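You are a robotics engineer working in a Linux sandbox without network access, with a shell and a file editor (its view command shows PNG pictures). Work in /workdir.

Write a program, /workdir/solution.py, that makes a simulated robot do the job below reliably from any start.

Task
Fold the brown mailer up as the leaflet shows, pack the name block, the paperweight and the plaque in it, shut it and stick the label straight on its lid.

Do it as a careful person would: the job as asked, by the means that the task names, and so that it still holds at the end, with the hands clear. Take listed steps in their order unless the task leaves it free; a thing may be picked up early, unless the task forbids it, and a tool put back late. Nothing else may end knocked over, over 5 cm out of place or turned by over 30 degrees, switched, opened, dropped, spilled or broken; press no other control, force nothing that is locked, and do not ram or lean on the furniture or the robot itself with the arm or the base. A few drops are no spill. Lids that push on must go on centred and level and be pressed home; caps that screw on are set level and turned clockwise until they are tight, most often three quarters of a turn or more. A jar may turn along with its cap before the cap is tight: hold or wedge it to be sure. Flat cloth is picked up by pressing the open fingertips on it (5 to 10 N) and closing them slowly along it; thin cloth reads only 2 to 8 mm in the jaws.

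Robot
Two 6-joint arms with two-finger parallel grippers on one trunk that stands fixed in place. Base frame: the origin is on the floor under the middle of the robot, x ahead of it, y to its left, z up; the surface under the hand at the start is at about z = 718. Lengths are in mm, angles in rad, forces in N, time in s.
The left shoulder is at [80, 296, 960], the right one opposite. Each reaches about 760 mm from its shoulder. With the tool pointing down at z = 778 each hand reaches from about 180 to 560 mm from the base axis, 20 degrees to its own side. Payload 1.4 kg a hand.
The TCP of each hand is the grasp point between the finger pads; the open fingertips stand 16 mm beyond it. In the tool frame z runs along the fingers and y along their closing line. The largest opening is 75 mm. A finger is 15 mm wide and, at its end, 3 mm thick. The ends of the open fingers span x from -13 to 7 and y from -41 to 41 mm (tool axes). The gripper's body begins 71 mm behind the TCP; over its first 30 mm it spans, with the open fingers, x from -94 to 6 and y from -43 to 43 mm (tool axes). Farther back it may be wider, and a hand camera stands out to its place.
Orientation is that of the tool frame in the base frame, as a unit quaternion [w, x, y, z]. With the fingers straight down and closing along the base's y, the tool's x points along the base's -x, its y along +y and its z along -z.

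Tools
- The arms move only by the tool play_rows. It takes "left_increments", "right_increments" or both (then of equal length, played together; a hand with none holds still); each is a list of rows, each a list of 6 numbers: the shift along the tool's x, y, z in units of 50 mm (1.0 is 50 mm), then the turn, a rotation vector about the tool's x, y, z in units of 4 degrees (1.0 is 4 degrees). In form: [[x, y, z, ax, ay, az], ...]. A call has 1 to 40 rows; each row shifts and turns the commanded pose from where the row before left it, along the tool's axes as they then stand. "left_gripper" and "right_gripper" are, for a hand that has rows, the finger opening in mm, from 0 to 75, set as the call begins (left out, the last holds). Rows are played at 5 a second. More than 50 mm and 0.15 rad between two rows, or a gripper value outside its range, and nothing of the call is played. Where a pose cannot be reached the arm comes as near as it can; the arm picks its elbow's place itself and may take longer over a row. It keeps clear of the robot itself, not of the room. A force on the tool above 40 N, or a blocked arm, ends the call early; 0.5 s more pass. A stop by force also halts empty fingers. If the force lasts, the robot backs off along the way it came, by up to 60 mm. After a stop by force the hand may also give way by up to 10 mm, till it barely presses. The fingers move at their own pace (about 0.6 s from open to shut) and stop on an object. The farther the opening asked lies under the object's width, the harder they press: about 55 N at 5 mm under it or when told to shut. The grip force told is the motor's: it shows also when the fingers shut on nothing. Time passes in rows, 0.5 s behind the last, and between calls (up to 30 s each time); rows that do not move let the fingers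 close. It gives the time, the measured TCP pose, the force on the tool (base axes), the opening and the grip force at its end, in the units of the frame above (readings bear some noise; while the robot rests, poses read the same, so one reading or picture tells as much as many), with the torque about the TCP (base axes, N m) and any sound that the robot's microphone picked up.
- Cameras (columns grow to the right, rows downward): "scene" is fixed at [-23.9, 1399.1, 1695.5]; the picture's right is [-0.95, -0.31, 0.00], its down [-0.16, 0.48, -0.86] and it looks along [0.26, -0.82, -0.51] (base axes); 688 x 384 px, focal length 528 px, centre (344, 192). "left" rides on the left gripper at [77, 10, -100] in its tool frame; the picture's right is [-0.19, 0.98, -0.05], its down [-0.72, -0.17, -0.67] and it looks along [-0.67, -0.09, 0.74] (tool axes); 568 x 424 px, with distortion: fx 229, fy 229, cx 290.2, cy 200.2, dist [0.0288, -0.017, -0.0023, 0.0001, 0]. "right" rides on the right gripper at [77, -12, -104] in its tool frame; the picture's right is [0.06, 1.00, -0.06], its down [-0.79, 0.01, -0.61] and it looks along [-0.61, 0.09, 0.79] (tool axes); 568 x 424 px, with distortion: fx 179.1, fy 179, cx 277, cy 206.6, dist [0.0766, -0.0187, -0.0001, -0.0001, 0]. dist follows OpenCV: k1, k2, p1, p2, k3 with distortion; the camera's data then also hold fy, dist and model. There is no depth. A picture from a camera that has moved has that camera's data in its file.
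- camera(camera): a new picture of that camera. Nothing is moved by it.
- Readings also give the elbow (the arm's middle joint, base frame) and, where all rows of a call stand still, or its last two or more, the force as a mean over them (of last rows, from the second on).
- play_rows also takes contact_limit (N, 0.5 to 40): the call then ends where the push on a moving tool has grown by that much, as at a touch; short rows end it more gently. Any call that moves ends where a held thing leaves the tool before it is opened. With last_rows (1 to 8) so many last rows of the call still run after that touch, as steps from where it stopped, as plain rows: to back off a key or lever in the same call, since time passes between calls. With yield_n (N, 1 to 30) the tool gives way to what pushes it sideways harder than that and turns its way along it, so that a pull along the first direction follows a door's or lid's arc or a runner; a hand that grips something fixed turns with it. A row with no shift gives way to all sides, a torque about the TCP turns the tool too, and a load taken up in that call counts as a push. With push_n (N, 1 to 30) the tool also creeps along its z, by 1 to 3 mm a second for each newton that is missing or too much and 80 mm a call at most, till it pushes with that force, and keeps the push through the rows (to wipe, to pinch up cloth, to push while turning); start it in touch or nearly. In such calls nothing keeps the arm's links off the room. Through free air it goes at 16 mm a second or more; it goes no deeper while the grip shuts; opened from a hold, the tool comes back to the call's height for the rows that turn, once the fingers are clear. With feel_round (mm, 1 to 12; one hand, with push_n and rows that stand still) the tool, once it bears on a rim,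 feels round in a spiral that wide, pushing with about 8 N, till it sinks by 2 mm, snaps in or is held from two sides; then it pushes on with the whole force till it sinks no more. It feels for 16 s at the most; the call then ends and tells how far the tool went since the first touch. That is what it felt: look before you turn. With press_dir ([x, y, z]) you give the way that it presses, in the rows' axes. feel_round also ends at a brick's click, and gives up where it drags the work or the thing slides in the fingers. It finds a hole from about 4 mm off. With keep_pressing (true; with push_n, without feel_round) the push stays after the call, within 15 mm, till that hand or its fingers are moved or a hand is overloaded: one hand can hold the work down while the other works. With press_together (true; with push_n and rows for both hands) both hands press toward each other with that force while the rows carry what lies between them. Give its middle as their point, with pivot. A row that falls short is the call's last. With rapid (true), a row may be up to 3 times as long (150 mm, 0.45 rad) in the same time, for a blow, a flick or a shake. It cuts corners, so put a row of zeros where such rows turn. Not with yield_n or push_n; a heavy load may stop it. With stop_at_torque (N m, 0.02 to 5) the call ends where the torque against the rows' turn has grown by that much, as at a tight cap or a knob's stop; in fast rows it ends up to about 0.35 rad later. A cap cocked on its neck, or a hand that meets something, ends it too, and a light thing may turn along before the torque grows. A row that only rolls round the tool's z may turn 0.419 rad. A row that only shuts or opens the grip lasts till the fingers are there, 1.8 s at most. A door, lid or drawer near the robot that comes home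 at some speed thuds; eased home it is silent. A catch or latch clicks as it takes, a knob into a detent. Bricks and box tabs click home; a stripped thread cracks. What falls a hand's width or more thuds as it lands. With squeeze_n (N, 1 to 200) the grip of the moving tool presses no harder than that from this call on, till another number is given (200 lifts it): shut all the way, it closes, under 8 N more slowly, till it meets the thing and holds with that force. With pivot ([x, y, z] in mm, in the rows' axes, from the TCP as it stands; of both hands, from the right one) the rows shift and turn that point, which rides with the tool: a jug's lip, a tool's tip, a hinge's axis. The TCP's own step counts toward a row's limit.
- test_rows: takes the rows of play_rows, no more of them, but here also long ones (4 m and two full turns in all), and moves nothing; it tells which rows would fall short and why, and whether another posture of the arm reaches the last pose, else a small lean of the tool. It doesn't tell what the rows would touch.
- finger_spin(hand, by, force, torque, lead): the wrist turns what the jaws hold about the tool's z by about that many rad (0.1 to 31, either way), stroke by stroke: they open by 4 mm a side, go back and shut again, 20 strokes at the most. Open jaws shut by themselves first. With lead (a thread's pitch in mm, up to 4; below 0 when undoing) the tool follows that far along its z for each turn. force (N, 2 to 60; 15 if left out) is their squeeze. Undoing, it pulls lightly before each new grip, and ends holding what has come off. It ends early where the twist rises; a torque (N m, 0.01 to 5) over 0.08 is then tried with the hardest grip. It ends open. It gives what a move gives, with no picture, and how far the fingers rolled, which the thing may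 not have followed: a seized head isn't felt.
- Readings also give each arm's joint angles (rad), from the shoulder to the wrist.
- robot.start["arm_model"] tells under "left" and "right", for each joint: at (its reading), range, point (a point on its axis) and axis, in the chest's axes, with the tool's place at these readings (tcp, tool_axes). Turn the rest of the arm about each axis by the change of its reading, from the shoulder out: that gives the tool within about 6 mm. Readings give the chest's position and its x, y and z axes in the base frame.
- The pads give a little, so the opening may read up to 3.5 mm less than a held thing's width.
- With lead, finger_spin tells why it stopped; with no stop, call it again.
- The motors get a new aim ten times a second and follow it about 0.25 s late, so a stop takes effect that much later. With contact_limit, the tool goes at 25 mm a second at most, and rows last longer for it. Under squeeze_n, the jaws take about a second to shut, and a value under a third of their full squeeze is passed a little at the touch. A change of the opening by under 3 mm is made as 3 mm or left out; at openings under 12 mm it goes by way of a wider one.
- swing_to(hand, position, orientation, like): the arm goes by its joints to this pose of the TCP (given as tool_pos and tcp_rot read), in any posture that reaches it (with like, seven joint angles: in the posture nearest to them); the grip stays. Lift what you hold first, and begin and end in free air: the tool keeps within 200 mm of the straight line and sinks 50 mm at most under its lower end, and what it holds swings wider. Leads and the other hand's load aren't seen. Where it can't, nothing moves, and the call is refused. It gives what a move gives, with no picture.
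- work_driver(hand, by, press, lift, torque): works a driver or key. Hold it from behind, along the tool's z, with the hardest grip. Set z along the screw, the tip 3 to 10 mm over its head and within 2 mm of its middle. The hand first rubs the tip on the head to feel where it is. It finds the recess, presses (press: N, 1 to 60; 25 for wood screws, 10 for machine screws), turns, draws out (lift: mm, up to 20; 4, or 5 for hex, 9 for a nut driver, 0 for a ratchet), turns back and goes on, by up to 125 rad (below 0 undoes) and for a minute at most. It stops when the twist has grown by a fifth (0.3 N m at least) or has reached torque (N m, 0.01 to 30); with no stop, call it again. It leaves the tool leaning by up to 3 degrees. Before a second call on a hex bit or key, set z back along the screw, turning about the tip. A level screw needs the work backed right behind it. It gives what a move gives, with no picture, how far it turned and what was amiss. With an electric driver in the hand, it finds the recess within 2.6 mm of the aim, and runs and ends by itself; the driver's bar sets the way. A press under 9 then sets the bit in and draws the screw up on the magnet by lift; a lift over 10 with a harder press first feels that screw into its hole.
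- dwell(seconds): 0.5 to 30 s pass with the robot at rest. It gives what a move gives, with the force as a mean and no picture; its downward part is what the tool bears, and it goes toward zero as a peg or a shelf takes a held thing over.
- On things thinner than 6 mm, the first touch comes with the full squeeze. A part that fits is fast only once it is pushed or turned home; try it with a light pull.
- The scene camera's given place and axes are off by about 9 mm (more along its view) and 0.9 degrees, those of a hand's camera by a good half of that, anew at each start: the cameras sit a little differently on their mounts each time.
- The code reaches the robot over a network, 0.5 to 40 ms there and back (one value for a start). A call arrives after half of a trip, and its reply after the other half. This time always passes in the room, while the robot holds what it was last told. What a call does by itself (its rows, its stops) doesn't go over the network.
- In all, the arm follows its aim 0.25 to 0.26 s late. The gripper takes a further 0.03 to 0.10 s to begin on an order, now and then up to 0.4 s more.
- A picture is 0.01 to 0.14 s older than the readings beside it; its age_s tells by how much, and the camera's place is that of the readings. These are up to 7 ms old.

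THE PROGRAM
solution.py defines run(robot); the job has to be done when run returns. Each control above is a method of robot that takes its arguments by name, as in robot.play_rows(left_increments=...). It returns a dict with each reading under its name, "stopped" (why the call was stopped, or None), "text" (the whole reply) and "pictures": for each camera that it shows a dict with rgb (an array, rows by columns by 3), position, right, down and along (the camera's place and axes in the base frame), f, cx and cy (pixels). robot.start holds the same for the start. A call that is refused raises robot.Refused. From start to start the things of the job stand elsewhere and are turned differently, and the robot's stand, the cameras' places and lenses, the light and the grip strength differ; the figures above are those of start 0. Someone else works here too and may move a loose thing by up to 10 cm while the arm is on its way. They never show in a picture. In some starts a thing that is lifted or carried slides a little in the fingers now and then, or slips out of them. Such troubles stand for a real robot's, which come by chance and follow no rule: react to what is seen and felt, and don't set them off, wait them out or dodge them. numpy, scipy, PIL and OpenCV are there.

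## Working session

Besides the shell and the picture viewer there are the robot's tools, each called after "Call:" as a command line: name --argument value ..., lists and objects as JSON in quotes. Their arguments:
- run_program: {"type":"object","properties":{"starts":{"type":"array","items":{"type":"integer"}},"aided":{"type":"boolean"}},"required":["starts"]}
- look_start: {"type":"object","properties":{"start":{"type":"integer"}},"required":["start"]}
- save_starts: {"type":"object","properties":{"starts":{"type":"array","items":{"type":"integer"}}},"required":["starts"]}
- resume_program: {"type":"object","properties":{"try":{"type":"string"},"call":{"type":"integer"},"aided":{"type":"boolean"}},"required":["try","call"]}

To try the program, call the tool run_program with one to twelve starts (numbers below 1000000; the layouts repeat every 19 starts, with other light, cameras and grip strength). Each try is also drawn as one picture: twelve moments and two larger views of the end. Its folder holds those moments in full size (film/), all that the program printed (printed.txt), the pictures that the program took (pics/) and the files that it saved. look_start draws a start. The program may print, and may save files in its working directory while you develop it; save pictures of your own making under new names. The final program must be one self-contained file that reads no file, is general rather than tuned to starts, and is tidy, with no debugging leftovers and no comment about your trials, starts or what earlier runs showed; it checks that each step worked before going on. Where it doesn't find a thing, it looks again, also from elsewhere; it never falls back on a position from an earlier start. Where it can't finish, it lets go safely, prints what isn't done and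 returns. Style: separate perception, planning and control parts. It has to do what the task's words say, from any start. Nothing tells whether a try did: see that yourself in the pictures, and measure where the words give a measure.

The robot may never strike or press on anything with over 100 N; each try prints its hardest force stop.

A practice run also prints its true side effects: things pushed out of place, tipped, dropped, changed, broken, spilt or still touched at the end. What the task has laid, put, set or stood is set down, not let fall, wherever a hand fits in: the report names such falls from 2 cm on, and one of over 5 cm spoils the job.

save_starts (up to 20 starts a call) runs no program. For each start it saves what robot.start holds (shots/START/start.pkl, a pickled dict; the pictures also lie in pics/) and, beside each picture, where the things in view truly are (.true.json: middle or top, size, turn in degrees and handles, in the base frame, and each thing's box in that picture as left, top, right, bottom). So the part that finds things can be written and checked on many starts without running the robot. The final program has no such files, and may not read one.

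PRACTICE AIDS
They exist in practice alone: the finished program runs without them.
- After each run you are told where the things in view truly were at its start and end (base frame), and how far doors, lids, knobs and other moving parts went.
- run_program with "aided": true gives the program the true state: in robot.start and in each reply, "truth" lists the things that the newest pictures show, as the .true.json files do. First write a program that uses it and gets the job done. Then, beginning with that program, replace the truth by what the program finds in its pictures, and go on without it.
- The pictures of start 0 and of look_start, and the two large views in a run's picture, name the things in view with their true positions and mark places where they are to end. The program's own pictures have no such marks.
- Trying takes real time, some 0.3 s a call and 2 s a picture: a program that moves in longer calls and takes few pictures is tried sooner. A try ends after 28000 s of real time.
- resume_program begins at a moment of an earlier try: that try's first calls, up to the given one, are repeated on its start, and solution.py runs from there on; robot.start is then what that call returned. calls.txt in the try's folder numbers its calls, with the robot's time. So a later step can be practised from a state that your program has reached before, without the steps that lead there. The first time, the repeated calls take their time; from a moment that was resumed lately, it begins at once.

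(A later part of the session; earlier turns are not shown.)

```bash
cd /workdir; cat src/mailer.py src/sight.py
```

```text
from arm import *

# ======================================================================================================
# Model of the mailer: origin in the middle of its floor, x to its right, y toward its lid
# ======================================================================================================

HALF_CARD = 1.5
Panel = namedtuple('Panel', 'parent hinge outward outline')


def cut_panels():
    def mirrored(outline):
        return [(-x, y) for x, y in outline[::-1]]

    middle = {
        'floor': (None, 0, [(88, -53.5), (88, 53.5)]),
        'front': ('floor', -53.5, [(4, -97), (8, -99.5), (10.5, -103.5), (11, -107.5), (85, -107.5),
                                   (85, -53.5)]),
        'back': ('floor', 53.5, [(85, 53.5), (85, 108.5), (77, 108.5)]),
        'lid': ('back', 108.5, [(77, 108.5), (77, 204), (77, 212), (72.5, 212)]),
        'tuck': ('lid', 212, [(72.5, 212), (71.7, 240), (69, 249.7), (62.2, 257), (52, 260.5)])}
    ear = [(85, 56.5), (130, 56.5), (133.5, 59.5), (133.5, 90.6), (109, 104), (85, 106)]
    sides = {
        'front ear': ('front', 85, [(x, -y) for x, y in ear[::-1]]),
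        'back ear': ('back', 85, ear),
        'wing': ('lid', 77, [(77, 110), (84, 112), (96, 119.3), (108, 130.7), (122.3, 154.5), (122.3, 189),
                             (77, 205)]),
        'outer': ('floor', 88, [(88, -54.5), (143, -54.5), (143, -50.5), (143, 50.5), (143, 54.5),
                                (88, 54.5)]),
        'top': ('outer', 143, [(143, -50.5), (150, -50.5), (150, 50.5), (143, 50.5)]),
        'inner': ('top', 150, [(150, -50.5), (202, -47.5), (202, -36), (204.5, -34), (204.5, -20), (202, -18),
                               (202, 18), (204.5, 20), (204.5, 34), (202, 36), (202, 47.5), (150, 50.5)])}
    panels = {name: Panel(parent, y * Y, np.sign(y) * Y, np.array(half + mirrored(half)))
              for name, (parent, y, half) in middle.items()}
    for (side, sign), (name, (parent, x, outline)) in product((('right ', 1), ('left ', -1)), sides.items()):
        panels[side + name] = Panel(side + parent if parent in sides else parent, sign * x * X, sign * X,
                                    np.array(outline if sign > 0 else mirrored(outline), float))
    return panels


PANELS = cut_panels()
NAMES = list(PANELS)
HINGES = NAMES[1:]
SLOTS = [np.array([(78.5, 16), (78.5, 38), (83.5, 38), (83.5, 16)])[::i * j] * (i, j)
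         for i, j in product((1, -1), repeat=2)]


def draw_blank():
    sheet = np.zeros((800, 880), np.uint8)
    for number, panel in enumerate(PANELS.values()):
        cv2.fillPoly(sheet, [np.round((panel.outline + [220, 120]) * 2).astype(np.int32)], number + 1)
    return sheet.astype(int) - 1


BLANK = draw_blank()


def panel_at(points):
    """The number of the panel at points of the flat blank, or -1."""
    cell = np.clip(np.round((points[..., :2] + [220, 120]) * 2), 0, [879, 799]).astype(int)
    return BLANK[cell[..., 1], cell[..., 0]]


def hangs_on(name, hinge):
    return name is not None and (name == hinge or hangs_on(PANELS[name].parent, hinge))


def panel_frame(name, angles):
    """Takes a panel's points from the flat blank to where the folds put them."""
    panel = PANELS[name]
    if panel.parent is None:
        return np.eye(4)
    fold = about(panel.hinge, (panel.outward[1], -panel.outward[0], 0), angles.get(name, 0))
    return panel_frame(panel.parent, angles) @ fold


def panel_frames(box, angles):
    return box @ np.array([panel_frame(name, angles) for name in NAMES])


def folded(frames, numbers, points):
    return np.einsum('nij,nj->ni', frames[numbers, :3, :3], points) + frames[numbers, :3, 3]


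def panel_solids(box, angles):
    return [solid(T, np.r_[panel.outline.min(0), -HALF_CARD], np.r_[panel.outline.max(0), HALF_CARD])
            for T, panel in zip(panel_frames(box, angles), PANELS.values())]


def sample_edges(step=5):
    """Points along the panels' borders: panel, place, outward normal, and the panel beyond (or -1)."""
    samples = []
    for number, panel in enumerate(PANELS.values()):
        for outline in [panel.outline] + ([] if panel.parent else SLOTS):
            corners = np.c_[outline, np.zeros(len(outline))]
            for a, b in zip(corners, np.roll(corners, -1, 0)):
                count = max(1, int(norm(b - a) / step - 1)) if norm(b - a) >= 7 else 0
                samples += [(number, (a + b) / 2 + unit(b - a) * step * (i - (count - 1) / 2),
                             np.cross(unit(b - a), Z)) for i in range(count)]
    numbers, points, normals = map(np.array, zip(*samples))
    return numbers, points, normals, panel_at(points + normals)


def sample_faces(step=12):
    points = grid(np.arange(-198, 200, step), np.arange(-102, 260, step), [0]).reshape(-1, 3)
    points = points[panel_at(points) >= 0]
    return panel_at(points), points


EDGE_PANEL, EDGE_POINT, EDGE_NORMAL, EDGE_BEYOND = sample_edges()
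FACE_PANEL, FACE_POINT = sample_faces()
MOVED_BY = np.array([[hangs_on(name, hinge) for hinge in HINGES] for name in NAMES])


def swap_sides(angles):
    """The folds of the mailer's mirror image."""
    def twin(name):
        side, _, part = name.partition(' ')
        return f'{OTHER[side]} {part}' if part else name

    return {twin(name): angle for name, angle in angles.items()}
from mailer import *

# ======================================================================================================
# Perception: single pictures
# ======================================================================================================


def linear(rgb):
    """Undoes, roughly, the way in which the cameras compress bright colours."""
    return -np.log(1 - (np.clip(rgb, 0, 255) + 6) / 296)


def warmth(tone):
    return tone[..., 0] - tone[..., 2]


def is_card(tone):
    return (warmth(tone) > np.interp(tone[..., 0], [-1.5, -.5], [.6, .36])) & (tone[..., 0] > -2.8)


def is_dark(tone):
    return (tone.mean(-1) < -1.3) & ~is_card(tone)


class View:
    """A hand camera's picture; a colour's tone is its logarithm relative to the table's colour."""

    def __init__(self, picture, reading):
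        self.reading, self.hand = reading, reading.hand
        self.rgb = np.asarray(picture['rgb'], np.float32)
        self.focal = np.array([picture['f'], picture.get('fy', picture['f'])])
        self.centre = np.array([picture['cx'], picture['cy']])
        self.distortion = np.array(picture.get('dist', np.zeros(5)), float)
        R = Rotation.from_matrix(np.column_stack([picture[k] for k in ('right', 'down', 'along')]))
        self.mount = inv(reading.pose) @ frame(R.as_matrix(), picture['position'])
        smooth = cv2.GaussianBlur(self.rgb, (0, 0), .8)
        self.white = linear(np.median(smooth[smooth[..., 2] >= np.percentile(smooth[..., 2], 88)], 0))
        self.tone = self.tone_of(smooth)
        self.card = np.where(is_card(self.tone), 1, np.where(is_dark(self.tone), 0, -1)).astype(np.float32)

    def tone_of(self, rgb):
        return np.log(linear(rgb) / self.white)

    def project(self, camera, points):
        local = apply(inv(camera), points)
        x, y = (local[..., i] / np.maximum(local[..., 2], 1e-3) for i in (0, 1))
        k1, k2, p1, p2, k3 = self.distortion
        r2 = np.minimum(x * x + y * y, 3.2)
        radial = 1 + r2 * (k1 + r2 * (k2 + r2 * k3))
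        bent = np.stack([x * radial + 2 * p1 * x * y + p2 * (r2 + 2 * x * x),
                         y * radial + 2 * p2 * x * y + p1 * (r2 + 2 * y * y)], -1)
        return np.where(r2[..., None] < 3.2, bent * self.focal + self.centre, -1e3)

    def contains(self, pixels, border=6):
        return ((pixels > border) & (pixels < np.array(self.rgb.shape[1::-1]) - 1 - border)).all(-1)


def sample(image, pixels, outside=0):
    """An image's values at a two-dimensional array of places (column, row)."""
    return cv2.remap(image, pixels.astype(np.float32), None, cv2.INTER_LINEAR, borderValue=(outside,) * 3)


def square_to(along, outward):
    """Unit vectors in a picture, at right angles to the first ones and on the side of the second."""
    across = unit(along)[:, ::-1] * [1, -1]
    return across * np.sign(dot(outward, across))[:, None]


def find_edges(view, pixels, normals, widths, reach, half=4):
    """Seeks along each normal for a face, a darker cut side of the given width, and a background.

    Gives the offsets tried, the misfit at each, and the tones on the near and the far side."""
    steps = np.arange(-reach - half, reach + half + .01, .5)
    line = pixels[:, None] + normals[:, None] * (steps[:, None] + widths[:, None, None] / 2)
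    along = (normals[:, ::-1] * [-1, 1])[:, None]
    profile = np.mean([sample(view.rgb, line + k * along) for k in (-1, 0, 1)], 0)
    x = np.linspace(-half, half, 4 * half + 1) + widths[:, None] / 2
    face, beyond = special.ndtr(-x), special.ndtr(x - widths[:, None])
    basis = np.stack([face + .4 * (1 - face - beyond), beyond], 1)
    windows = np.lib.stride_tricks.sliding_window_view(profile, 4 * half + 1, 1)
    colours = windows @ np.linalg.pinv(basis)[:, None]
    misfit = (((windows - colours @ basis[:, None]) ** 2).mean((2, 3)) + 2) / (windows.var(3).mean(2) + 2)
    return steps[2 * half:-2 * half], misfit, view.tone_of(colours[..., 0]), view.tone_of(colours[..., 1])


def best_edges(offsets, misfit, allowed):
    """The offset of the best allowed edge on each line, and whether it is a clear one."""
    best = np.where(allowed, misfit, 9).argmin(1)
    lines, inner = np.arange(len(best)), np.clip(best, 1, len(offsets) - 2)
    before, here, after = (misfit[lines, inner + k] for k in (-1, 0, 1))
    between = np.clip(.5 * (before - after) / np.maximum(before - 2 * here + after, 1e-9), -1, 1)
    return offsets[inner] + between / 2, (best == inner) & allowed[lines, best] & (here < .3)


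def find_fingertip(view, mount, side):
    """The pixel of a finger's end, where it stands out against a bright ground."""
    sheet = grid([5], np.arange(-22, 22, .25) + side * (view.reading.gap / 2 + 1), np.arange(-12, 36, .25))
    sheet = sheet[0].swapaxes(0, 1)
    grey = cv2.GaussianBlur(sample(view.rgb, view.project(mount, sheet)).mean(-1), (0, 0), 1)
    dark = np.percentile(grey[:40], 5)
    ground = cv2.morphologyEx(cv2.GaussianBlur(grey, (0, 0), 3), cv2.MORPH_CLOSE, np.ones((1, 101)))
    parts = ndimage.label(grey < (dark + ground) / 2)[0]
    if np.percentile(ground[60:], 10) < dark + 45 or not parts[20].any():
        return None
    finger = parts == np.bincount(parts[20][parts[20] > 0]).argmax()
    end = np.flatnonzero(finger.sum(1) >= 3).max(initial=0)
    if not 40 < end < len(grey) - 8 or not 8 < finger[end - 12].sum() < 36:
        return None
    rows = np.arange(end - 20, end - 3)
    middle = np.polyfit(rows, [sheet[row, finger[row], 1].mean() for row in rows], 1)
    return view.project(mount, np.array([5, np.polyval(middle, end), sheet[end, 0, 2]]))


def card_depth(frames, eye, points, own):
    """Where the rays to the points first meet another panel, as a share of the way (9: nowhere)."""
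    to_panels = np.linalg.inv(frames)
    start = apply(to_panels, [eye])
    rays = apply(to_panels, points) - start
    share = -start[..., 2] / (rays[..., 2] + 1e-9)
    numbers = np.arange(len(NAMES))[:, None]
    hits = (share > 0) & (panel_at(start + rays * share[..., None]) == numbers) & (numbers != own)
    return np.where(hits, share, 9).min(0)
```

```bash
cd /workdir; cat src/belief.py src/things.py
```

```text
from sight import *

# ======================================================================================================
# Perception: the errors of the arms, the mailer's place and its folds, in one Kalman filter
# ======================================================================================================

# For each arm: 6 joint offsets, 4 sags, shift and turn of its base, shift and turn of its camera.
ARM_MEAN = np.r_[np.zeros(6), .03, .15, .4, .6, np.zeros(12)]
ARM_SPREAD = np.r_[.7, 1, 1, 1.7, 1.7, 1.7, .05, .1, .2, .3, 5, 5, 5, .8, 1, .5, 4.5, 4.5, 5.5, .6, .6, .6]
JITTER_SPREAD = np.r_[.35, .35, .35, .12, .12, .12]
ARM = {'left': np.arange(16), 'right': np.arange(22, 38)}
MOUNT = {'left': np.arange(16, 22), 'right': np.arange(38, 44)}
BOX, FOLDS, JITTER, STATES = np.arange(44, 50), np.arange(50, 66), np.arange(66, 72), 72
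PLACE = BOX[[0, 1, 5]]
TWIST_UNITS = np.array([1, 1, 1, DEG, DEG, DEG])
LINK_WEIGHTS = 9.8e-3 * np.array([1.3, 1, .4, .35, .7])
TABLE_HEIGHT = 720


def error_twists(hand, q):
    """How each error of an arm moves its tool."""
    T, places, joint_axes = forward(hand, q)
    masses = np.array([places[1:3].mean(0), places[2:4].mean(0), *places[4:], apply(T, [-44, 0, -110])])
    sag = [np.cross(LINK_WEIGHTS[j - 1:] @ (masses[j - 1:] - places[j]), -Z) @ joint_axes[j]
           for j in range(1, 5)]
    joints = np.c_[np.cross(joint_axes, T[:3, 3] - places), joint_axes] * DEG
    base = np.c_[np.cross(np.eye(3), T[:3, 3] - places[0]), np.eye(3)] * DEG
    return np.vstack([joints, joints[1:5] * np.c_[sag], np.eye(3, 6), base])


Outline = namedtuple('Outline', 'panel point pixel normal width on_card')


def outline(view, camera, frames):
    """The mailer's edges as a camera should see them."""
    eye = camera[:3, 3]
    cut = EDGE_BEYOND < 0
    panel, point, normal = EDGE_PANEL[cut], EDGE_POINT[cut], EDGE_NORMAL[cut]
    facing = np.sign(dot(eye - folded(frames, panel, point), frames[panel, :3, 2]))[:, None] * Z
    point = point + HALF_CARD * facing
    pixel, ahead, beyond, below = (view.project(camera, folded(frames, panel, point + offset))
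                                   for offset in (0, np.cross(Z, normal), normal, -2 * HALF_CARD * facing))
    across = square_to(ahead - pixel, beyond - pixel)
    depth = np.min([card_depth(frames, eye, folded(frames, panel, point + out * normal), panel)
                    for out in (4, 7)], 0)
    shown = view.contains(pixel) & (depth > 1.02)
    width = np.maximum(dot(below - pixel, across), 0)
    return Outline(*(a[shown] for a in (panel, point, pixel, across, width, depth < 9)))


class Belief:
    def __init__(self):
        self.state = np.r_[ARM_MEAN, ARM_MEAN, 0, 0, TABLE_HEIGHT, np.zeros(25)]
        self.covariance = np.diag(np.r_[ARM_SPREAD, ARM_SPREAD, 50, 50, 8, .01, .01, 20, [.01] * 22] ** 2)

    def reset(self, which, value, spread):
        self.state[which] = value
        self.covariance[which, :] = self.covariance[:, which] = 0
        self.covariance[which, which] = np.square(spread)

    def doubt(self, which, spread):
        self.covariance[which, which] += np.square(spread)

    @property
    def box(self):
        x, y, z, roll, pitch, yaw = self.state[BOX]
        return frame(rot([roll * DEG, pitch * DEG, 0]) @ turn(2, yaw * DEG), (x, y, z))

    @property
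    def angles(self):
        return dict(zip(HINGES, self.state[FOLDS]))

    @property
    def table(self):
        return self.state[BOX[2]] - HALF_CARD

    def tool(self, reading):
        """Where the tool truly is."""
        return nudged(reading.pose, self.state[ARM[reading.hand]] @ error_twists(reading.hand, reading.joints))

    def joints_for(self, hand, T):
        """The joint readings at which the tool truly is at T."""
        q = inverse(hand, T)[0]
        for _ in range(2):
            q = inverse(hand, nudged(T, -self.state[ARM[hand]] @ error_twists(hand, q)))[0]
        return q

    def mount(self, view):
        return nudged(view.mount, self.state[MOUNT[view.hand]] * TWIST_UNITS)

    def camera(self, view):
        return nudged(self.tool(view.reading), self.state[JITTER] * TWIST_UNITS) @ self.mount(view)

    def see_fingertips(self, view):
        for side in (-1, 1):
            pixel = find_fingertip(view, self.mount(view), side)
            if pixel is None:
                continue
            tip = np.array([5.1, side * (view.reading.gap / 2 + 1.7), 15.7])
            expected = view.project(self.mount(view), tip)
            H = np.zeros((2, STATES))
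            H[:, MOUNT[view.hand]] = np.transpose([view.project(nudged(self.mount(view), step), tip) - expected
                                                   for step in np.diag(TWIST_UNITS) / 10]) * 10
            weight = np.linalg.inv(H @ self.covariance @ H.T + .25 * np.eye(2))
            if (pixel - expected) @ weight @ (pixel - expected) < 20:
                gain = self.covariance @ H.T @ weight
                self.state += gain @ (pixel - expected)
                self.covariance -= gain @ H @ self.covariance

    def sensitivity(self, view, frames, panels, points, slopes):
        """How the state moves points of the mailer in a picture, given their slopes in px/mm."""
        tool, eye = self.tool(view.reading), self.camera(view)[:3, 3]
        H = np.zeros((len(points), STATES))
        by_tool = -np.c_[slopes, np.cross(points - tool[:3, 3], slopes)]
        H[:, ARM[view.hand]] = by_tool @ error_twists(view.hand, view.reading.joints).T
        H[:, MOUNT[view.hand]] = -np.c_[slopes @ tool[:3, :3],
                                        np.cross(points - eye, slopes) @ tool[:3, :3] * DEG]
        H[:, JITTER] = by_tool * TWIST_UNITS
        H[:, BOX] = np.c_[slopes, np.cross(points - self.box[:3, 3], slopes) * DEG]
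        for i, (hinge, T) in enumerate(zip(HINGES, frames[1:])):
            levers = np.cross(points - apply(T, PANELS[hinge].hinge), slopes)
            H[:, FOLDS[i]] = MOVED_BY[panels, i] * (levers @ T[:3, :3] @ np.cross(PANELS[hinge].outward, Z)) * DEG
        return H

    def see_mailer(self, view, guess=None, reaches=(12, 6, 3, 3), least=25):
        """Fits the state to the mailer's edges in a picture. Gives the number of edges that agree."""
        self.reset(JITTER, 0, JITTER_SPREAD)
        prior, certainty = self.state.copy(), np.linalg.inv(self.covariance)
        if guess is not None:
            self.state[PLACE] = guess
        agreeing = 0
        for reach in reaches:
            edges = outline(view, self.camera(view), panel_frames(self.box, self.angles))
            agreeing = 0
            if len(edges.panel) < least:
                break
            offsets, misfit, near, far = find_edges(view, edges.pixel, edges.normal, edges.width, reach)
            allowed = (warmth(near) - warmth(far) > .2) & ~is_dark(near) & ~is_dark(far) & ~edges.on_card[:, None]
            offset, found = best_edges(offsets, misfit, allowed & (far.mean(-1) > near.mean(-1) - .9))
            if found.sum() < least:
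                break
            panels, points, normals = edges.panel[found], edges.point[found], edges.normal[found]
            targets = edges.pixel[found] + normals * offset[found, None]
            for scale in np.maximum(.7, reach * .5 * .7 ** np.arange(6)):
                camera, frames = self.camera(view), panel_frames(self.box, self.angles)
                world = folded(frames, panels, points)
                pixels = view.project(camera, world)
                errors = dot(pixels - targets, normals)
                slopes = np.transpose([dot(view.project(camera, world + axis / 10) - pixels, normals) * 10
                                       for axis in (X, Y, Z)])
                H = self.sensitivity(view, frames, panels, world, slopes)
                weighted = H.T / (.6 * (1 + (errors / scale) ** 2)) ** 2
                information = certainty + weighted @ H
                self.state -= np.linalg.solve(information, weighted @ errors + certainty @ (self.state - prior))
            agreeing = int((abs(errors) < 1).sum()) if (abs(errors) < 1).mean() > .6 else 0
        if agreeing < least:
            self.state = prior
            return 0
        self.covariance = np.linalg.inv(information)
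        self.reset(JITTER, 0, JITTER_SPREAD)
        return agreeing

    def seek_mailer(self, view, places):
        """The one of these places (x, y, yaw) at which the mailer's shape suits the picture best."""
        camera, frames = self.camera(view), panel_frames(np.eye(4), self.angles)
        panels = EDGE_PANEL[EDGE_BEYOND < 0][::3]
        beside = folded(frames, panels, (EDGE_POINT + 16 * EDGE_NORMAL)[EDGE_BEYOND < 0][::3])
        beside = beside[card_depth(frames, apply(inv(self.box), camera[:3, 3]), beside, panels) == 9]
        on = folded(frames, FACE_PANEL, FACE_POINT)[::7]
        card = cv2.GaussianBlur(view.card, (0, 0), 3)

        def share(points, some):
            return sample(card, view.project(camera, apply(level(some, self.box[2, 3]), points))).mean(1)

        places = places.reshape(-1, 3)
        scores = np.concatenate([share(on, some) - share(beside, some) / 2
                                 for some in np.array_split(places, len(places) // 2000 + 1)])
        return places[scores.argmax()], scores.max()

    def refind_mailer(self, view, reach, swing):
        best = self.state[PLACE]
        for span, turning in ((reach, swing), (reach / 4, swing / 3)):
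            steps = np.linspace(-span, span, 11)
            best, _ = self.seek_mailer(view, best + grid(steps, steps, np.linspace(-turning, turning, 7)))
        return self.see_mailer(view, best)

    def discover_mailer(self, views):
        """Finds the flat blank anywhere on the table."""
        places = grid(np.arange(160, 660, 25), np.arange(-400, 401, 25), np.arange(-180, 180, 10))
        found = [(*self.seek_mailer(view, places), view) for view in views]
        for place, _, view in sorted(found, key=lambda entry: -entry[1]):
            self.reset(PLACE, place, (60, 60, 20))
            if self.refind_mailer(view, 30, 9) > 90:
                return view
        return None
from belief import *

# ======================================================================================================
# Perception: the table, the leaflet, the label feeder and the things to be packed
# ======================================================================================================


def is_plain(tone):
    return (abs(warmth(tone)) < .25) & (tone[..., 1] > -.8)


def is_bright(tone):
    return (warmth(tone) < .35) & (tone[..., 1] > -.45)


def is_drawing(tone):
    return (warmth(tone) > .2) & (tone[..., 1] < -.2) & (tone[..., 0] > -2)


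def is_slate(tone):
    return (abs(warmth(tone) + .25) < .3) & (abs(tone[..., 1] + 1.6) < 1)


def is_blue(tone):
    return warmth(tone) < -.6


def is_gold(tone):
    return (tone[..., 1] - tone[..., 2] > .62) & (tone[..., 0] > tone[..., 1]) | (tone[..., 0] > .3)


def is_brown(tone):
    red, green, blue = np.moveaxis(tone, -1, 0)
    return (red - blue > .2) & (red - green > .7 * (green - blue)) & (green < -.7) & (red > -3.1)


def corners(size, count=4):
    """The outline of a rectangle, or of a circle."""
    if count == 4:
        return np.array([(1, 1, 0), (-1, 1, 0), (-1, -1, 0), (1, -1, 0)]) * size / 2
    return np.array([heading(azimuth) for azimuth in np.arange(count) * 360 / count]) * size / 2


def rim(outline, step):
    """Points along an outline, and their outward normals."""
    samples = [(a + share * (b - a), np.cross(unit(b - a), Z)) for a, b in zip(outline, np.roll(outline, -1, 0))
               for share in np.linspace(0, 1, int(norm(b - a) / step) + 3)[1:-1]]
    return map(np.array, zip(*samples))


Item = namedtuple('Item', 'size corner_count colour')
ITEMS = {'name block': Item(np.array([86, 34, 18.]), 4, is_brown),
         'plaque': Item(np.array([50, 34, 16.]), 4, is_blue),
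         'paperweight': Item(np.array([42, 42, 16.]), 20, is_gold)}
LABEL_SIZE, FEEDER_HEIGHT = np.array([60, 80, 0.]), 75
FEEDER_PATTERN = [(is_bright, grid([-20, 20], [-2, 14, 30], [FEEDER_HEIGHT])),
                  (is_slate, grid([-46, 46], [0, 25, 50], [FEEDER_HEIGHT])),
                  (is_slate, grid([-46, 0, 46], [58, 88], [FEEDER_HEIGHT])),
                  (is_plain, grid([-40, 0, 40], [120], [FEEDER_HEIGHT]))]
LEAFLET_FACE = frame(turn(0, 55 * DEG), (0, 0, 132))
LEAFLET_PATTERN = [(colour, apply(LEAFLET_FACE, grid(np.arange(-2, 3) * 81, [height], [2])))
                   for colour, height in ((is_bright, -142), (is_drawing, -93), (is_bright, -14), (is_drawing, 44))]


def item_pattern(item):
    def is_ground(tone):
        return (is_plain(tone + 1.3) | is_card(tone)) & ~item.colour(tone)

    inner, _ = rim(corners(item.size - 14, item.corner_count), 20)
    outer, _ = rim(corners(item.size + 24, item.corner_count), 30)
    return [(item.colour, inner + item.size[2] * Z), (is_ground, outer + item.size[2] * Z / 2)]


def seek(belief, views, pattern, spots, yaws, step):
    """The place on the table where a pattern of coloured points shows best, and how well."""
    sights = [(view, belief.camera(view),
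               [cv2.GaussianBlur(colour(view.tone).astype(np.float32), (0, 0), 1.2) for colour, _ in pattern])
              for view in views]

    def score(places):
        total, frames = np.zeros(len(places)), level(places, belief.table)
        for view, camera, maps in sights:
            shares = np.ones(len(places))
            for shown, (_, points) in zip(maps, pattern):
                live = shares > 0
                if live.any():
                    pixels = view.project(camera, apply(frames[live], points.reshape(-1, 3)))
                    shares[live] *= sample(shown, pixels).mean(1)
                    shares[shares < .1] = 0
            total += shares
        return total

    places = (np.c_[spots.reshape(-1, 2), np.zeros(spots.size // 2)][:, None] + np.outer(yaws, Z)).reshape(-1, 3)
    scores = np.concatenate([score(some) for some in np.array_split(places, len(places) // 20000 + 1)])
    steps = np.linspace(-1, 1, 7)
    places = (places[scores.argsort()[-12:], None] + grid(step * steps, step * steps, 9 * steps).reshape(-1, 3))
    scores = score(places.reshape(-1, 3))
    return places.reshape(-1, 3)[scores.argmax()], scores.max()


def find_table(belief, views):
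    """The corners of the part of the table top that has been seen."""
    cells = grid(np.arange(-100, 900, 8), np.arange(-800, 800, 8), [belief.table])[:, :, 0]
    seen = np.zeros(cells.shape[:2], bool)
    for view in views:
        tone = cv2.medianBlur(view.tone.astype(np.float32), 5)
        ground = (is_plain(tone - .1) | is_card(tone) & (tone[..., 1] > -.8)).astype(np.float32)
        seen |= ndimage.binary_opening(sample(ground, view.project(belief.camera(view), cells)) > .9, iterations=3)
    parts = ndimage.label(seen)[0]
    under_mailer = parts[seen & (norm(cells - belief.box[:3, 3]) < 100)]
    return cv2.convexHull(cells[parts == np.bincount(under_mailer).argmax(), :2].astype(np.float32))[:, 0]


def fit_rim(view, camera, T, points, normals, suits, spread, reaches=(10, 5, 3)):
    """Moves a frame till a rim in it lies on edges whose two tones suit. Gives it and the share that does."""
    twist, spread = np.zeros(6), spread * TWIST_UNITS
    for reach in reaches:
        pixels, ahead, beyond = (view.project(camera, apply(nudged(T, twist * spread), points + offset))
                                 for offset in (0, np.cross(Z, normals), normals))
        across = square_to(ahead - pixels, beyond - pixels)
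        offsets, misfit, near, far = find_edges(view, pixels, across, np.zeros(len(points)), reach, 3)
        offset, found = best_edges(offsets, misfit, suits(near, far) & view.contains(pixels)[:, None])

        def errors(trial):
            moved = view.project(camera, apply(nudged(T, trial * spread), points))
            return (dot(moved - pixels, across) - offset)[found]

        twist = optimize.least_squares(lambda trial: np.r_[np.tanh(errors(trial) * 2 / reach) * reach, trial],
                                       twist).x
    return nudged(T, twist * spread), (abs(errors(twist)) < 1.3).sum() / len(points)


def measure_item(belief, view, item, place, height):
    """An item's place from its silhouette in a near picture, and the share of that which was found."""
    def suits(near, far):
        coloured = item.colour(near) & ~item.colour(far) & (far[..., 1] > -2.3)
        return (coloured | (near[..., 1] < far[..., 1] - .3)) & (norm(near - far) > .45)

    camera, (points, normals) = belief.camera(view), rim(corners(item.size, item.corner_count), 5)
    fits = []
    for swing in range(0, 180, 30):
        T = level(place + swing * Z, height)
        silhouette = points + np.outer(dot(apply(inv(T), camera[:3, 3]) - points, normals) < 0, item.size * Z)
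        T, share = fit_rim(view, camera, T, silhouette, normals, suits, (10, 10, 2, .1, .1, 20))
        probes = view.project(camera, apply(T, [points + item.size * Z - 3 * normals, silhouette + 4 * normals]))
        fits.append((place_of(T), (share + item.colour(sample(view.tone, probes)).mean(1) @ [1, -1]) / 2))
    return max(fits, key=lambda fit: fit[1])


def measure_label(belief, view, T, spread):
    """The label's frame from its edges, and the share of them that was found."""
    def suits(near, far):
        return (abs(warmth(near)) < .3) & (near[..., 2] > far[..., 2] + .3)

    return max((fit_rim(view, belief.camera(view), T @ shift(x, y, 0), *rim(corners(LABEL_SIZE), 4), suits, spread)
                for x, y in product((0, -8, 8), (0, -8, 8, -16, 16))), key=lambda fit: fit[1])


class Scene:
    """What is known of the things round the mailer."""

    def __init__(self, belief):
        self.belief = belief
        self.table = self.leaflet = self.feeder = None
        self.items = {}

    def over_table(self, points):
        """How far points lie inside the table's edge."""
        sides = unit(np.roll(self.table, -1, 0) - self.table)
        inward = sides[:, ::-1] * [-1, 1]
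        return (points[..., :2] @ inward.T - dot(self.table, inward)).min(-1)

    def fixtures(self):
        solids = list(TRUNK)
        if self.leaflet is not None:
            face = level(self.leaflet, self.belief.table) @ LEAFLET_FACE
            solids.append(solid(face, (-225, -170, -150), (225, 170, 10)))
        if self.feeder is not None:
            foot = level(self.feeder, self.belief.table)
            solids += [solid(foot, (-64, -20, -50), (64, 106, FEEDER_HEIGHT)),
                       solid(foot, (-34, -44, FEEDER_HEIGHT - 10), (34, 0, FEEDER_HEIGHT))]
        return solids

    def item_solids(self, but=None):
        return [solid(level(place, self.belief.table), ITEMS[name].size * [-.5, -.5, -2], ITEMS[name].size * [.5, .5, 1])
                for name, place in self.items.items() if name != but]

    def obstacles(self):
        if self.table is None:
            return TRUNK + [solid(np.eye(4), (-900, -900, 0), (900, 900, self.belief.table + 90))]
        return (self.fixtures() + self.item_solids() + panel_solids(self.belief.box, self.belief.angles)
                + [solid(np.eye(4), (-900, -900, 0), (900, 900, self.belief.table))])

    def spots(self, step):
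        spots = grid(np.arange(0, 900, step), np.arange(-750, 750, step)).reshape(-1, 2)
        return spots[self.over_table(spots) > -60]

    def find_fixtures(self, views):
        self.table = find_table(self.belief, views)
        leaflet, shown = seek(self.belief, views, LEAFLET_PATTERN, self.spots(20), np.arange(-160, -19, 10), 20)
        self.leaflet = leaflet if shown > .4 else None
        feeder, shown = seek(self.belief, views, FEEDER_PATTERN, self.spots(12), np.arange(-180, 180, 15), 12)
        self.feeder = feeder if shown > .5 else None

    def find_item(self, name, views, spots=None):
        item = ITEMS[name]
        place, shown = seek(self.belief, views, item_pattern(item), self.spots(8) if spots is None else spots,
                            np.arange(0, 720 / item.corner_count, 15), 8)
        if shown > .3:
            self.items[name] = place
        return shown > .3
```

```bash
cd /workdir; cat src/route.py src/motion.py src/hands.py
```

```text
from things import *

# ======================================================================================================
# Planning: ways for one arm
# ======================================================================================================


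def joint_distance(a, b):
    return norm((a - b) * JOINT_LEVER)


def resample(points, lengths, step):
    """Evenly spaced points along a path whose legs have these lengths."""
    along = np.r_[0, np.cumsum(lengths)]
    stops = np.linspace(0, along[-1], int(along[-1] / step) + 2)
    return np.stack([np.interp(stops, along, column) for column in np.transpose(points)], 1)


def find_route(start, goal, room, berth):
    """Joint angles from start to goal that keep room(q) at the berth, by growing two random trees."""
    random = np.random.default_rng(0)
    at_start, at_goal = room(np.array([start, goal])) - 2

    def roomy(q):
        near_ends = np.minimum(at_start + joint_distance(q, start) / 10, at_goal + joint_distance(q, goal) / 10)
        return (room(q) >= np.minimum(berth, near_ends)).all()

    def free(a, b):
        q = np.linspace(a, b, int(joint_distance(a, b) / 10) + 2)
        return roomy(q[::5]) and roomy(q)

    def nearest(branches, q):
        return branches[joint_distance(np.array([branch[-1] for branch in branches]), q).argmin()]

    def shortened(path):
        for _ in range(40):
            i, j = np.sort(random.choice(len(path) - 1, 2, replace=False))
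            a, b = (path[k] + random.random() * (path[k + 1] - path[k]) for k in (i, j))
            if free(a, b):
                path = path[:i + 1] + [a, b] + path[j + 1:]

    if free(start, goal):
        return np.array([start, goal])
    trees = [[start]], [[goal]]
    for i in range(1500):
        aim = start + random.random() * (goal - start) + random.normal(size=6) * (60 + i / 2) / JOINT_LEVER
        aim = np.clip(aim, LIMITS[0] + .08, LIMITS[1] - .08)
        branch = nearest(trees[i % 2], aim)
        q = branch[-1] + (aim - branch[-1]) * min(1, 100 / joint_distance(aim, branch[-1]))
        if free(branch[-1], q):
            trees[i % 2].append(branch + [q])
            other = nearest(trees[1 - i % 2], q)
            if free(q, other[-1]):
                return shortened((branch + [q] + other[::-1])[::-1 if i % 2 else 1])
    return None
from route import *

# ======================================================================================================
# Control: moving the arms
# ======================================================================================================

Key = namedtuple('Key', 'pose force', defaults=[np.zeros(3)])


def placed(key, origin, mirror):
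    """A key that was given in a thing's frame (or in each of many), in the robot's."""
    T = origin * [mirror, 1, 1, 1]
    return Key(T @ key.pose * [1, mirror, 1, 1], T[..., :3, :3] @ key.force)


def between(a, b, share):
    return Key(blend(a.pose, b.pose, share), a.force + share * (b.force - a.force))


def subdivide(start, stops, step, turning):
    """Puts enough keys between the stops, each a dict by hand, for all hands to move in small steps."""
    rows = []
    for stop in stops:
        count = 1 + int(max(max(norm(key.pose[:3, 3] - start[hand].pose[:3, 3]) / step,
                                norm(rotvec(key.pose[:3, :3] @ start[hand].pose[:3, :3].T)) / turning
                                + norm(key.force - start[hand].force) / 8) for hand, key in stop.items()))
        rows += [{hand: between(start[hand], key, (i + 1) / count) for hand, key in stop.items()}
                 for i in range(count)]
        start = stop
    return rows


class Arms:
    """Takes the tools to true poses, with forces at the fingertips."""

    def __init__(self, robot, belief, obstacles):
        self.robot, self.belief = robot, belief
        self.reading = {hand: Reading(robot.start, hand) for hand in HANDS}
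        self.obstacles = obstacles
        self.command, self.goal, self.lag, self.loads = {}, {}, {}, {}
        self.clicks = 0
        for hand in HANDS:
            self.rebase(hand)

    def call(self, control, **arguments):
        try:
            reply = getattr(self.robot, control)(**arguments)
        except self.robot.Refused as refusal:
            raise Setback(f'the robot refused: {refusal}') from refusal
        self.clicks += reply['text'].count('click')
        if 'clock' in reply:
            self.reading = {hand: Reading(reply, hand) for hand in HANDS}
        return reply

    def pose(self, hand):
        return self.belief.tool(self.reading[hand])

    def balls(self, hand):
        return balls(hand, inverse(hand, self.pose(hand))[0], self.reading[hand].gap)

    def view(self, hand):
        return View(self.call('camera', camera=hand)['pictures'][hand], self.reading[hand])

    def rebase(self, hand):
        self.command[hand], self.goal[hand] = Key(self.reading[hand].pose), Key(self.pose(hand))
        self.lag[hand] = self.reading[hand].joints, np.zeros(6)

    def synchronise(self, hand):
        """Rows are relative; one absolute move makes the commanded pose exactly known."""
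        T = self.command[hand].pose
        self.call('swing_to', hand=hand, position=T[:3, 3].tolist(),
                  orientation=np.roll(Rotation.from_matrix(T[:3, :3]).as_quat(), 1).tolist())

    def order(self, hand, key):
        """The pose to command for a key, allowing for the arm's errors, softness and friction."""
        q = self.belief.joints_for(hand, key.pose)
        before, lag = self.lag[hand]
        self.lag[hand] = q, np.clip(lag + 1.5 * (q - before), -JOINT_LAG, JOINT_LAG)
        q = loaded(hand, q, key.force) + self.lag[hand][1]
        return Key(forward(hand, np.clip(q, LIMITS[0] + .01, LIMITS[1] - .01))[0])

    def play(self, stops, step=25, hold=0, **options):
        """Moves through stops, each a dict of keys by hand, and rests for some rows at the last."""
        rows = [{hand: self.order(hand, key) for hand, key in row.items()}
                for row in subdivide(self.goal, stops + stops[-1:] * hold, step, .12)]
        self.goal.update(stops[-1])
        while rows := subdivide(self.command, rows, 49, .145):
            increments = {hand + '_increments': [] for hand in rows[0]}
            for row in rows[:40]:
                for hand, key in row.items():
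                    move = inv(self.command[hand].pose) @ key.pose
                    increments[hand + '_increments'].append(
                        np.r_[move[:3, 3] / 50, rotvec(move[:3, :3]) / (4 * DEG)].tolist())
                self.command.update(row)
            reply = self.call('play_rows', **increments, **options)
            let_go = re.search(r'row (\d+).*held thing', reply['text'])
            if let_go and not any(hand in self.loads for hand in rows[0]):
                rows = rows[min(int(let_go[1]), len(rows)) - 1:]
                self.command.update(rows[0])
                for hand in rows[0]:
                    self.synchronise(hand)
            elif reply['stopped'] or 'short by' in reply['text']:
                for hand in rows[0]:
                    self.rebase(hand)
                raise Setback(f'a move ended early ({reply["stopped"] or "out of reach"})')
            else:
                rows = rows[40:]

    def travel(self, hand, T, gap=None):
        """Goes to a pose on a way that keeps the arm and its load clear of everything."""
        other_arm, solids = self.balls(OTHER[hand]), self.obstacles()
        grip = {} if gap is None else {hand + '_gripper': gap}

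        def room(q):
            arm = balls(hand, q, self.reading[hand].gap if gap is None else gap)
            least = np.minimum(clearance(*arm, solids), apart(arm, other_arm) - 10)
            if hand in self.loads:
                least = np.minimum(least, clearance(apply(forward(hand, q)[0], self.loads[hand]), 0, solids))
            return least

        for berth in (20, 8):
            path = find_route(inverse(hand, self.goal[hand].pose)[0], inverse(hand, T)[0], room, berth)
            if path is not None:
                poses = forward(hand, resample(path, joint_distance(path[1:], path[:-1]), 24))[0]
                return self.play([{hand: Key(pose)} for pose in poses[1:]], 45, **grip)
        raise Setback(f'no free way for the {hand} hand')

    def park(self, hand):
        T = forward(hand, np.array([.25 * SIDE[hand], -.25, 1.85, 1.3, 0, 0]))[0]
        if not np.allclose(T, self.goal[hand].pose):
            self.travel(hand, T, 75)
from motion import *

# ======================================================================================================
# Control: looking round, and working in a thing's frame
# ======================================================================================================

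SURVEY_JOINTS = ((-.25, -.1, 1.85, 1.42), (-.25, -.25, 1.85, 1.15), (.7, -.25, 1.85, 1.15), (.45, .15, 1.55, 1.42),
                 (-.9, -.1, 1.85, 1.3), (.1, .3, 1.3, 1.2), (.9, .1, 1.6, 1.4), (-1.4, -.1, 1.85, 1.3))
CAMERA_PLACE = np.array([77, 0, -102.])


def azimuth_to_shoulder(hand, point):
    return np.arctan2(*(SHOULDER[hand] - point)[1::-1]) / DEG


def aimed_at(target, distance, R, aim=22):
    """The pose in which a tool's camera has the target clear of the fingers."""
    return frame(R, target - R @ (CAMERA_PLACE + distance * turn(1, -aim * DEG)[:, 2]))


class Eyes:
    """Takes the hands' cameras to where they see what is needed."""

    def __init__(self, arms, scene):
        self.arms, self.scene, self.belief = arms, scene, scene.belief

    def within_reach(self, hand, poses, berth=20):
        q, margin = inverse(hand, poses)
        arm = balls(hand, q, 75)
        return (margin > .12) & (clearance(*arm, self.scene.obstacles()) > berth) & (
            apart(arm, self.arms.balls(OTHER[hand])) > 15 + berth)

    def look_at(self, hand, target, distance, azimuth=None, lean=0):
        """A picture of the target, from as near to that side as the arm allows."""
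        azimuth = azimuth_to_shoulder(hand, target) if azimuth is None else azimuth
        choices = sorted(product(range(-120, 121, 20), (0, 15, 30, 45), (0, -35, 35, -70, 70), (1, 1.25, 1.6)),
                         key=lambda c: abs(c[0]) + 1.5 * abs(c[1] - lean) + abs(c[2]) / 2 + 150 * c[3])
        poses = np.array([aimed_at(target, distance * farther, leaning(azimuth + swing, by, azimuth + swing + roll))
                          for swing, by, roll, farther in choices])
        possible = self.within_reach(hand, poses)
        if not possible.any():
            return None
        self.arms.travel(hand, poses[possible.argmax()], 75)
        return self.arms.view(hand)

    def look_round(self, postures):
        views = []
        for azimuth, *pitches in postures:
            for hand in HANDS:
                self.arms.travel(hand, forward(hand, np.array([-SIDE[hand] * azimuth, *pitches, 0, 0]))[0], 75)
                views.append(self.arms.view(hand))
                self.belief.see_fingertips(views[-1])
        return views

    def survey(self):
        """Finds everything on the table."""
        views = []
        for postures in (SURVEY_JOINTS[:4], SURVEY_JOINTS[4:]):
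            views += self.look_round(postures)
            first = self.belief.discover_mailer(views[4:])
            if first is None:
                continue
            for view in reversed(views):
                if view is not first:
                    self.belief.refind_mailer(view, 50, 9)
            self.scene.find_fixtures(views)
            self.calibrate()
            self.scene.find_fixtures(views)
            if all([self.scene.find_item(name, views) for name in ITEMS]) and self.scene.feeder is not None:
                return
        raise Setback('the mailer, the label or a thing to be packed is nowhere to be seen')

    def calibrate(self):
        """Learns the arms' errors from pictures of the flat blank in postures that differ widely."""
        random, middle = np.random.default_rng(0), apply(self.belief.box, (0, 50, 0))
        for hand in HANDS:
            self.arms.park(OTHER[hand])
            home = azimuth_to_shoulder(hand, middle)
            poses = np.array([aimed_at(middle + random.normal(0, 40, 3) * [1, 1, 0], random.uniform(190, 280),
                                       leaning(*random.uniform((-80, 0, -90), (80, 50, 90)) + [home, 0, home]))
                              for _ in range(400)])
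            poses = poses[self.within_reach(hand, poses, 45)]
            q = inverse(hand, poses)[0]
            chosen = [norm(q - q.mean(0)).argmin()]
            while len(chosen) < 6:
                chosen.append(norm(q[:, None] - q[chosen]).min(1).argmax())
            for i in sorted(chosen, key=lambda i: q[i, 5]):
                self.arms.travel(hand, poses[i], 75)
                view = self.arms.view(hand)
                self.belief.see_fingertips(view)
                self.belief.see_mailer(view)

    def glance(self, hand):
        self.belief.see_mailer(self.arms.view(hand), reaches=(6, 3, 3))

    def inspect(self):
        """Measures the mailer's place and folds anew."""
        middle = apply(self.belief.box, (0, 40, 30))
        views = [self.look_at(hand, middle, 260, 140 * SIDE[hand], 15) for hand in HANDS]
        return [view for view in views if view]

    def locate_item(self, name, hand):
        """Finds an item anew: where it last was, or else anywhere."""
        view = self.look_at(hand, level(self.scene.items[name], self.belief.table)[:3, 3], 230)
        if not (view and self.spot_item(name, view, 130)) and not any(
                self.scene.find_item(name, self.look_round(some)) for some in (SURVEY_JOINTS[:4], SURVEY_JOINTS[4:])):
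            raise Setback(f'the {name} is nowhere to be seen')

    def spot_item(self, name, view, reach):
        steps = np.arange(-reach, reach + 1, 8)
        if not self.scene.find_item(name, [view], self.scene.items[name][:2] + grid(steps, steps)):
            return False
        self.scene.items[name], _ = measure_item(self.belief, view, ITEMS[name], self.scene.items[name],
                                                 self.belief.table)
        return True


class Hand:
    """One hand at work in a thing's frame, which a mirror of -1 turns left for right."""

    def __init__(self, eyes, name, mirror=1, partner=None, origin=None):
        self.eyes, self.arms, self.name, self.mirror, self.partner = eyes, eyes.arms, name, mirror, partner
        self.origin = eyes.belief.box if origin is None else origin
        self.angles = eyes.belief.angles if mirror > 0 else swap_sides(eyes.belief.angles)
        self.gripping = self.engaged = False

    def reach(self, key, gap=None):
        self.arms.travel(self.name, placed(key, self.origin, self.mirror).pose, gap)
        self.engaged = True

    def look(self):
        self.eyes.glance(self.name)
        self.origin = self.eyes.belief.box

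    def go(self, *keys, gap=None, braced=False, **options):
        """With braced, the partner takes up most of the sideways force."""
        stops = [{self.name: placed(key, self.origin, self.mirror)} for key in keys]
        if braced:
            holding = self.arms.goal[self.partner]
            for stop in stops:
                stop[self.partner] = Key(holding.pose, holding.force * Z - stop[self.name].force * [.7, .7, 0])
        if gap is not None:
            options[self.name + '_gripper'] = gap
            self.gripping &= gap == 0
        self.arms.play(stops or [{self.name: self.arms.goal[self.name]}], **options)

    def grip(self, squeeze, least, most):
        self.gripping = True
        self.go(gap=0, hold=5, squeeze_n=squeeze)
        self.expect(least <= self.arms.reading[self.name].gap <= most, 'the fingers missed their hold')

    def wait(self, seconds):
        self.arms.call('dwell', seconds=seconds)

    def miss(self):
        """From where the fingertips should be to where they are."""
        return apply(self.arms.pose(self.name), fingertip()) - apply(self.arms.goal[self.name].pose, fingertip())

    def feel_height(self):
        """Takes the height at which the pressing finger has stopped for the true one."""
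        self.origin = shift(0, 0, np.clip(self.miss()[2] + .5, -4, 4)) @ self.origin

    @staticmethod
    def expect(condition, trouble):
        if not condition:
            raise Setback(trouble)

    def leave(self):
        if self.engaged:
            self.engaged = False
            T = self.arms.goal[self.name].pose
            self.arms.play([{self.name: Key(T)}])
            if self.gripping:
                self.go(gap=min(self.arms.reading[self.name].gap + 20, 75), hold=3)
            self.arms.play([{self.name: Key(shift(0, 0, up) @ T @ shift(0, 0, -back))}
                            for up, back in ((5, 0), (30, 5), (35, 30))], squeeze_n=200)
```

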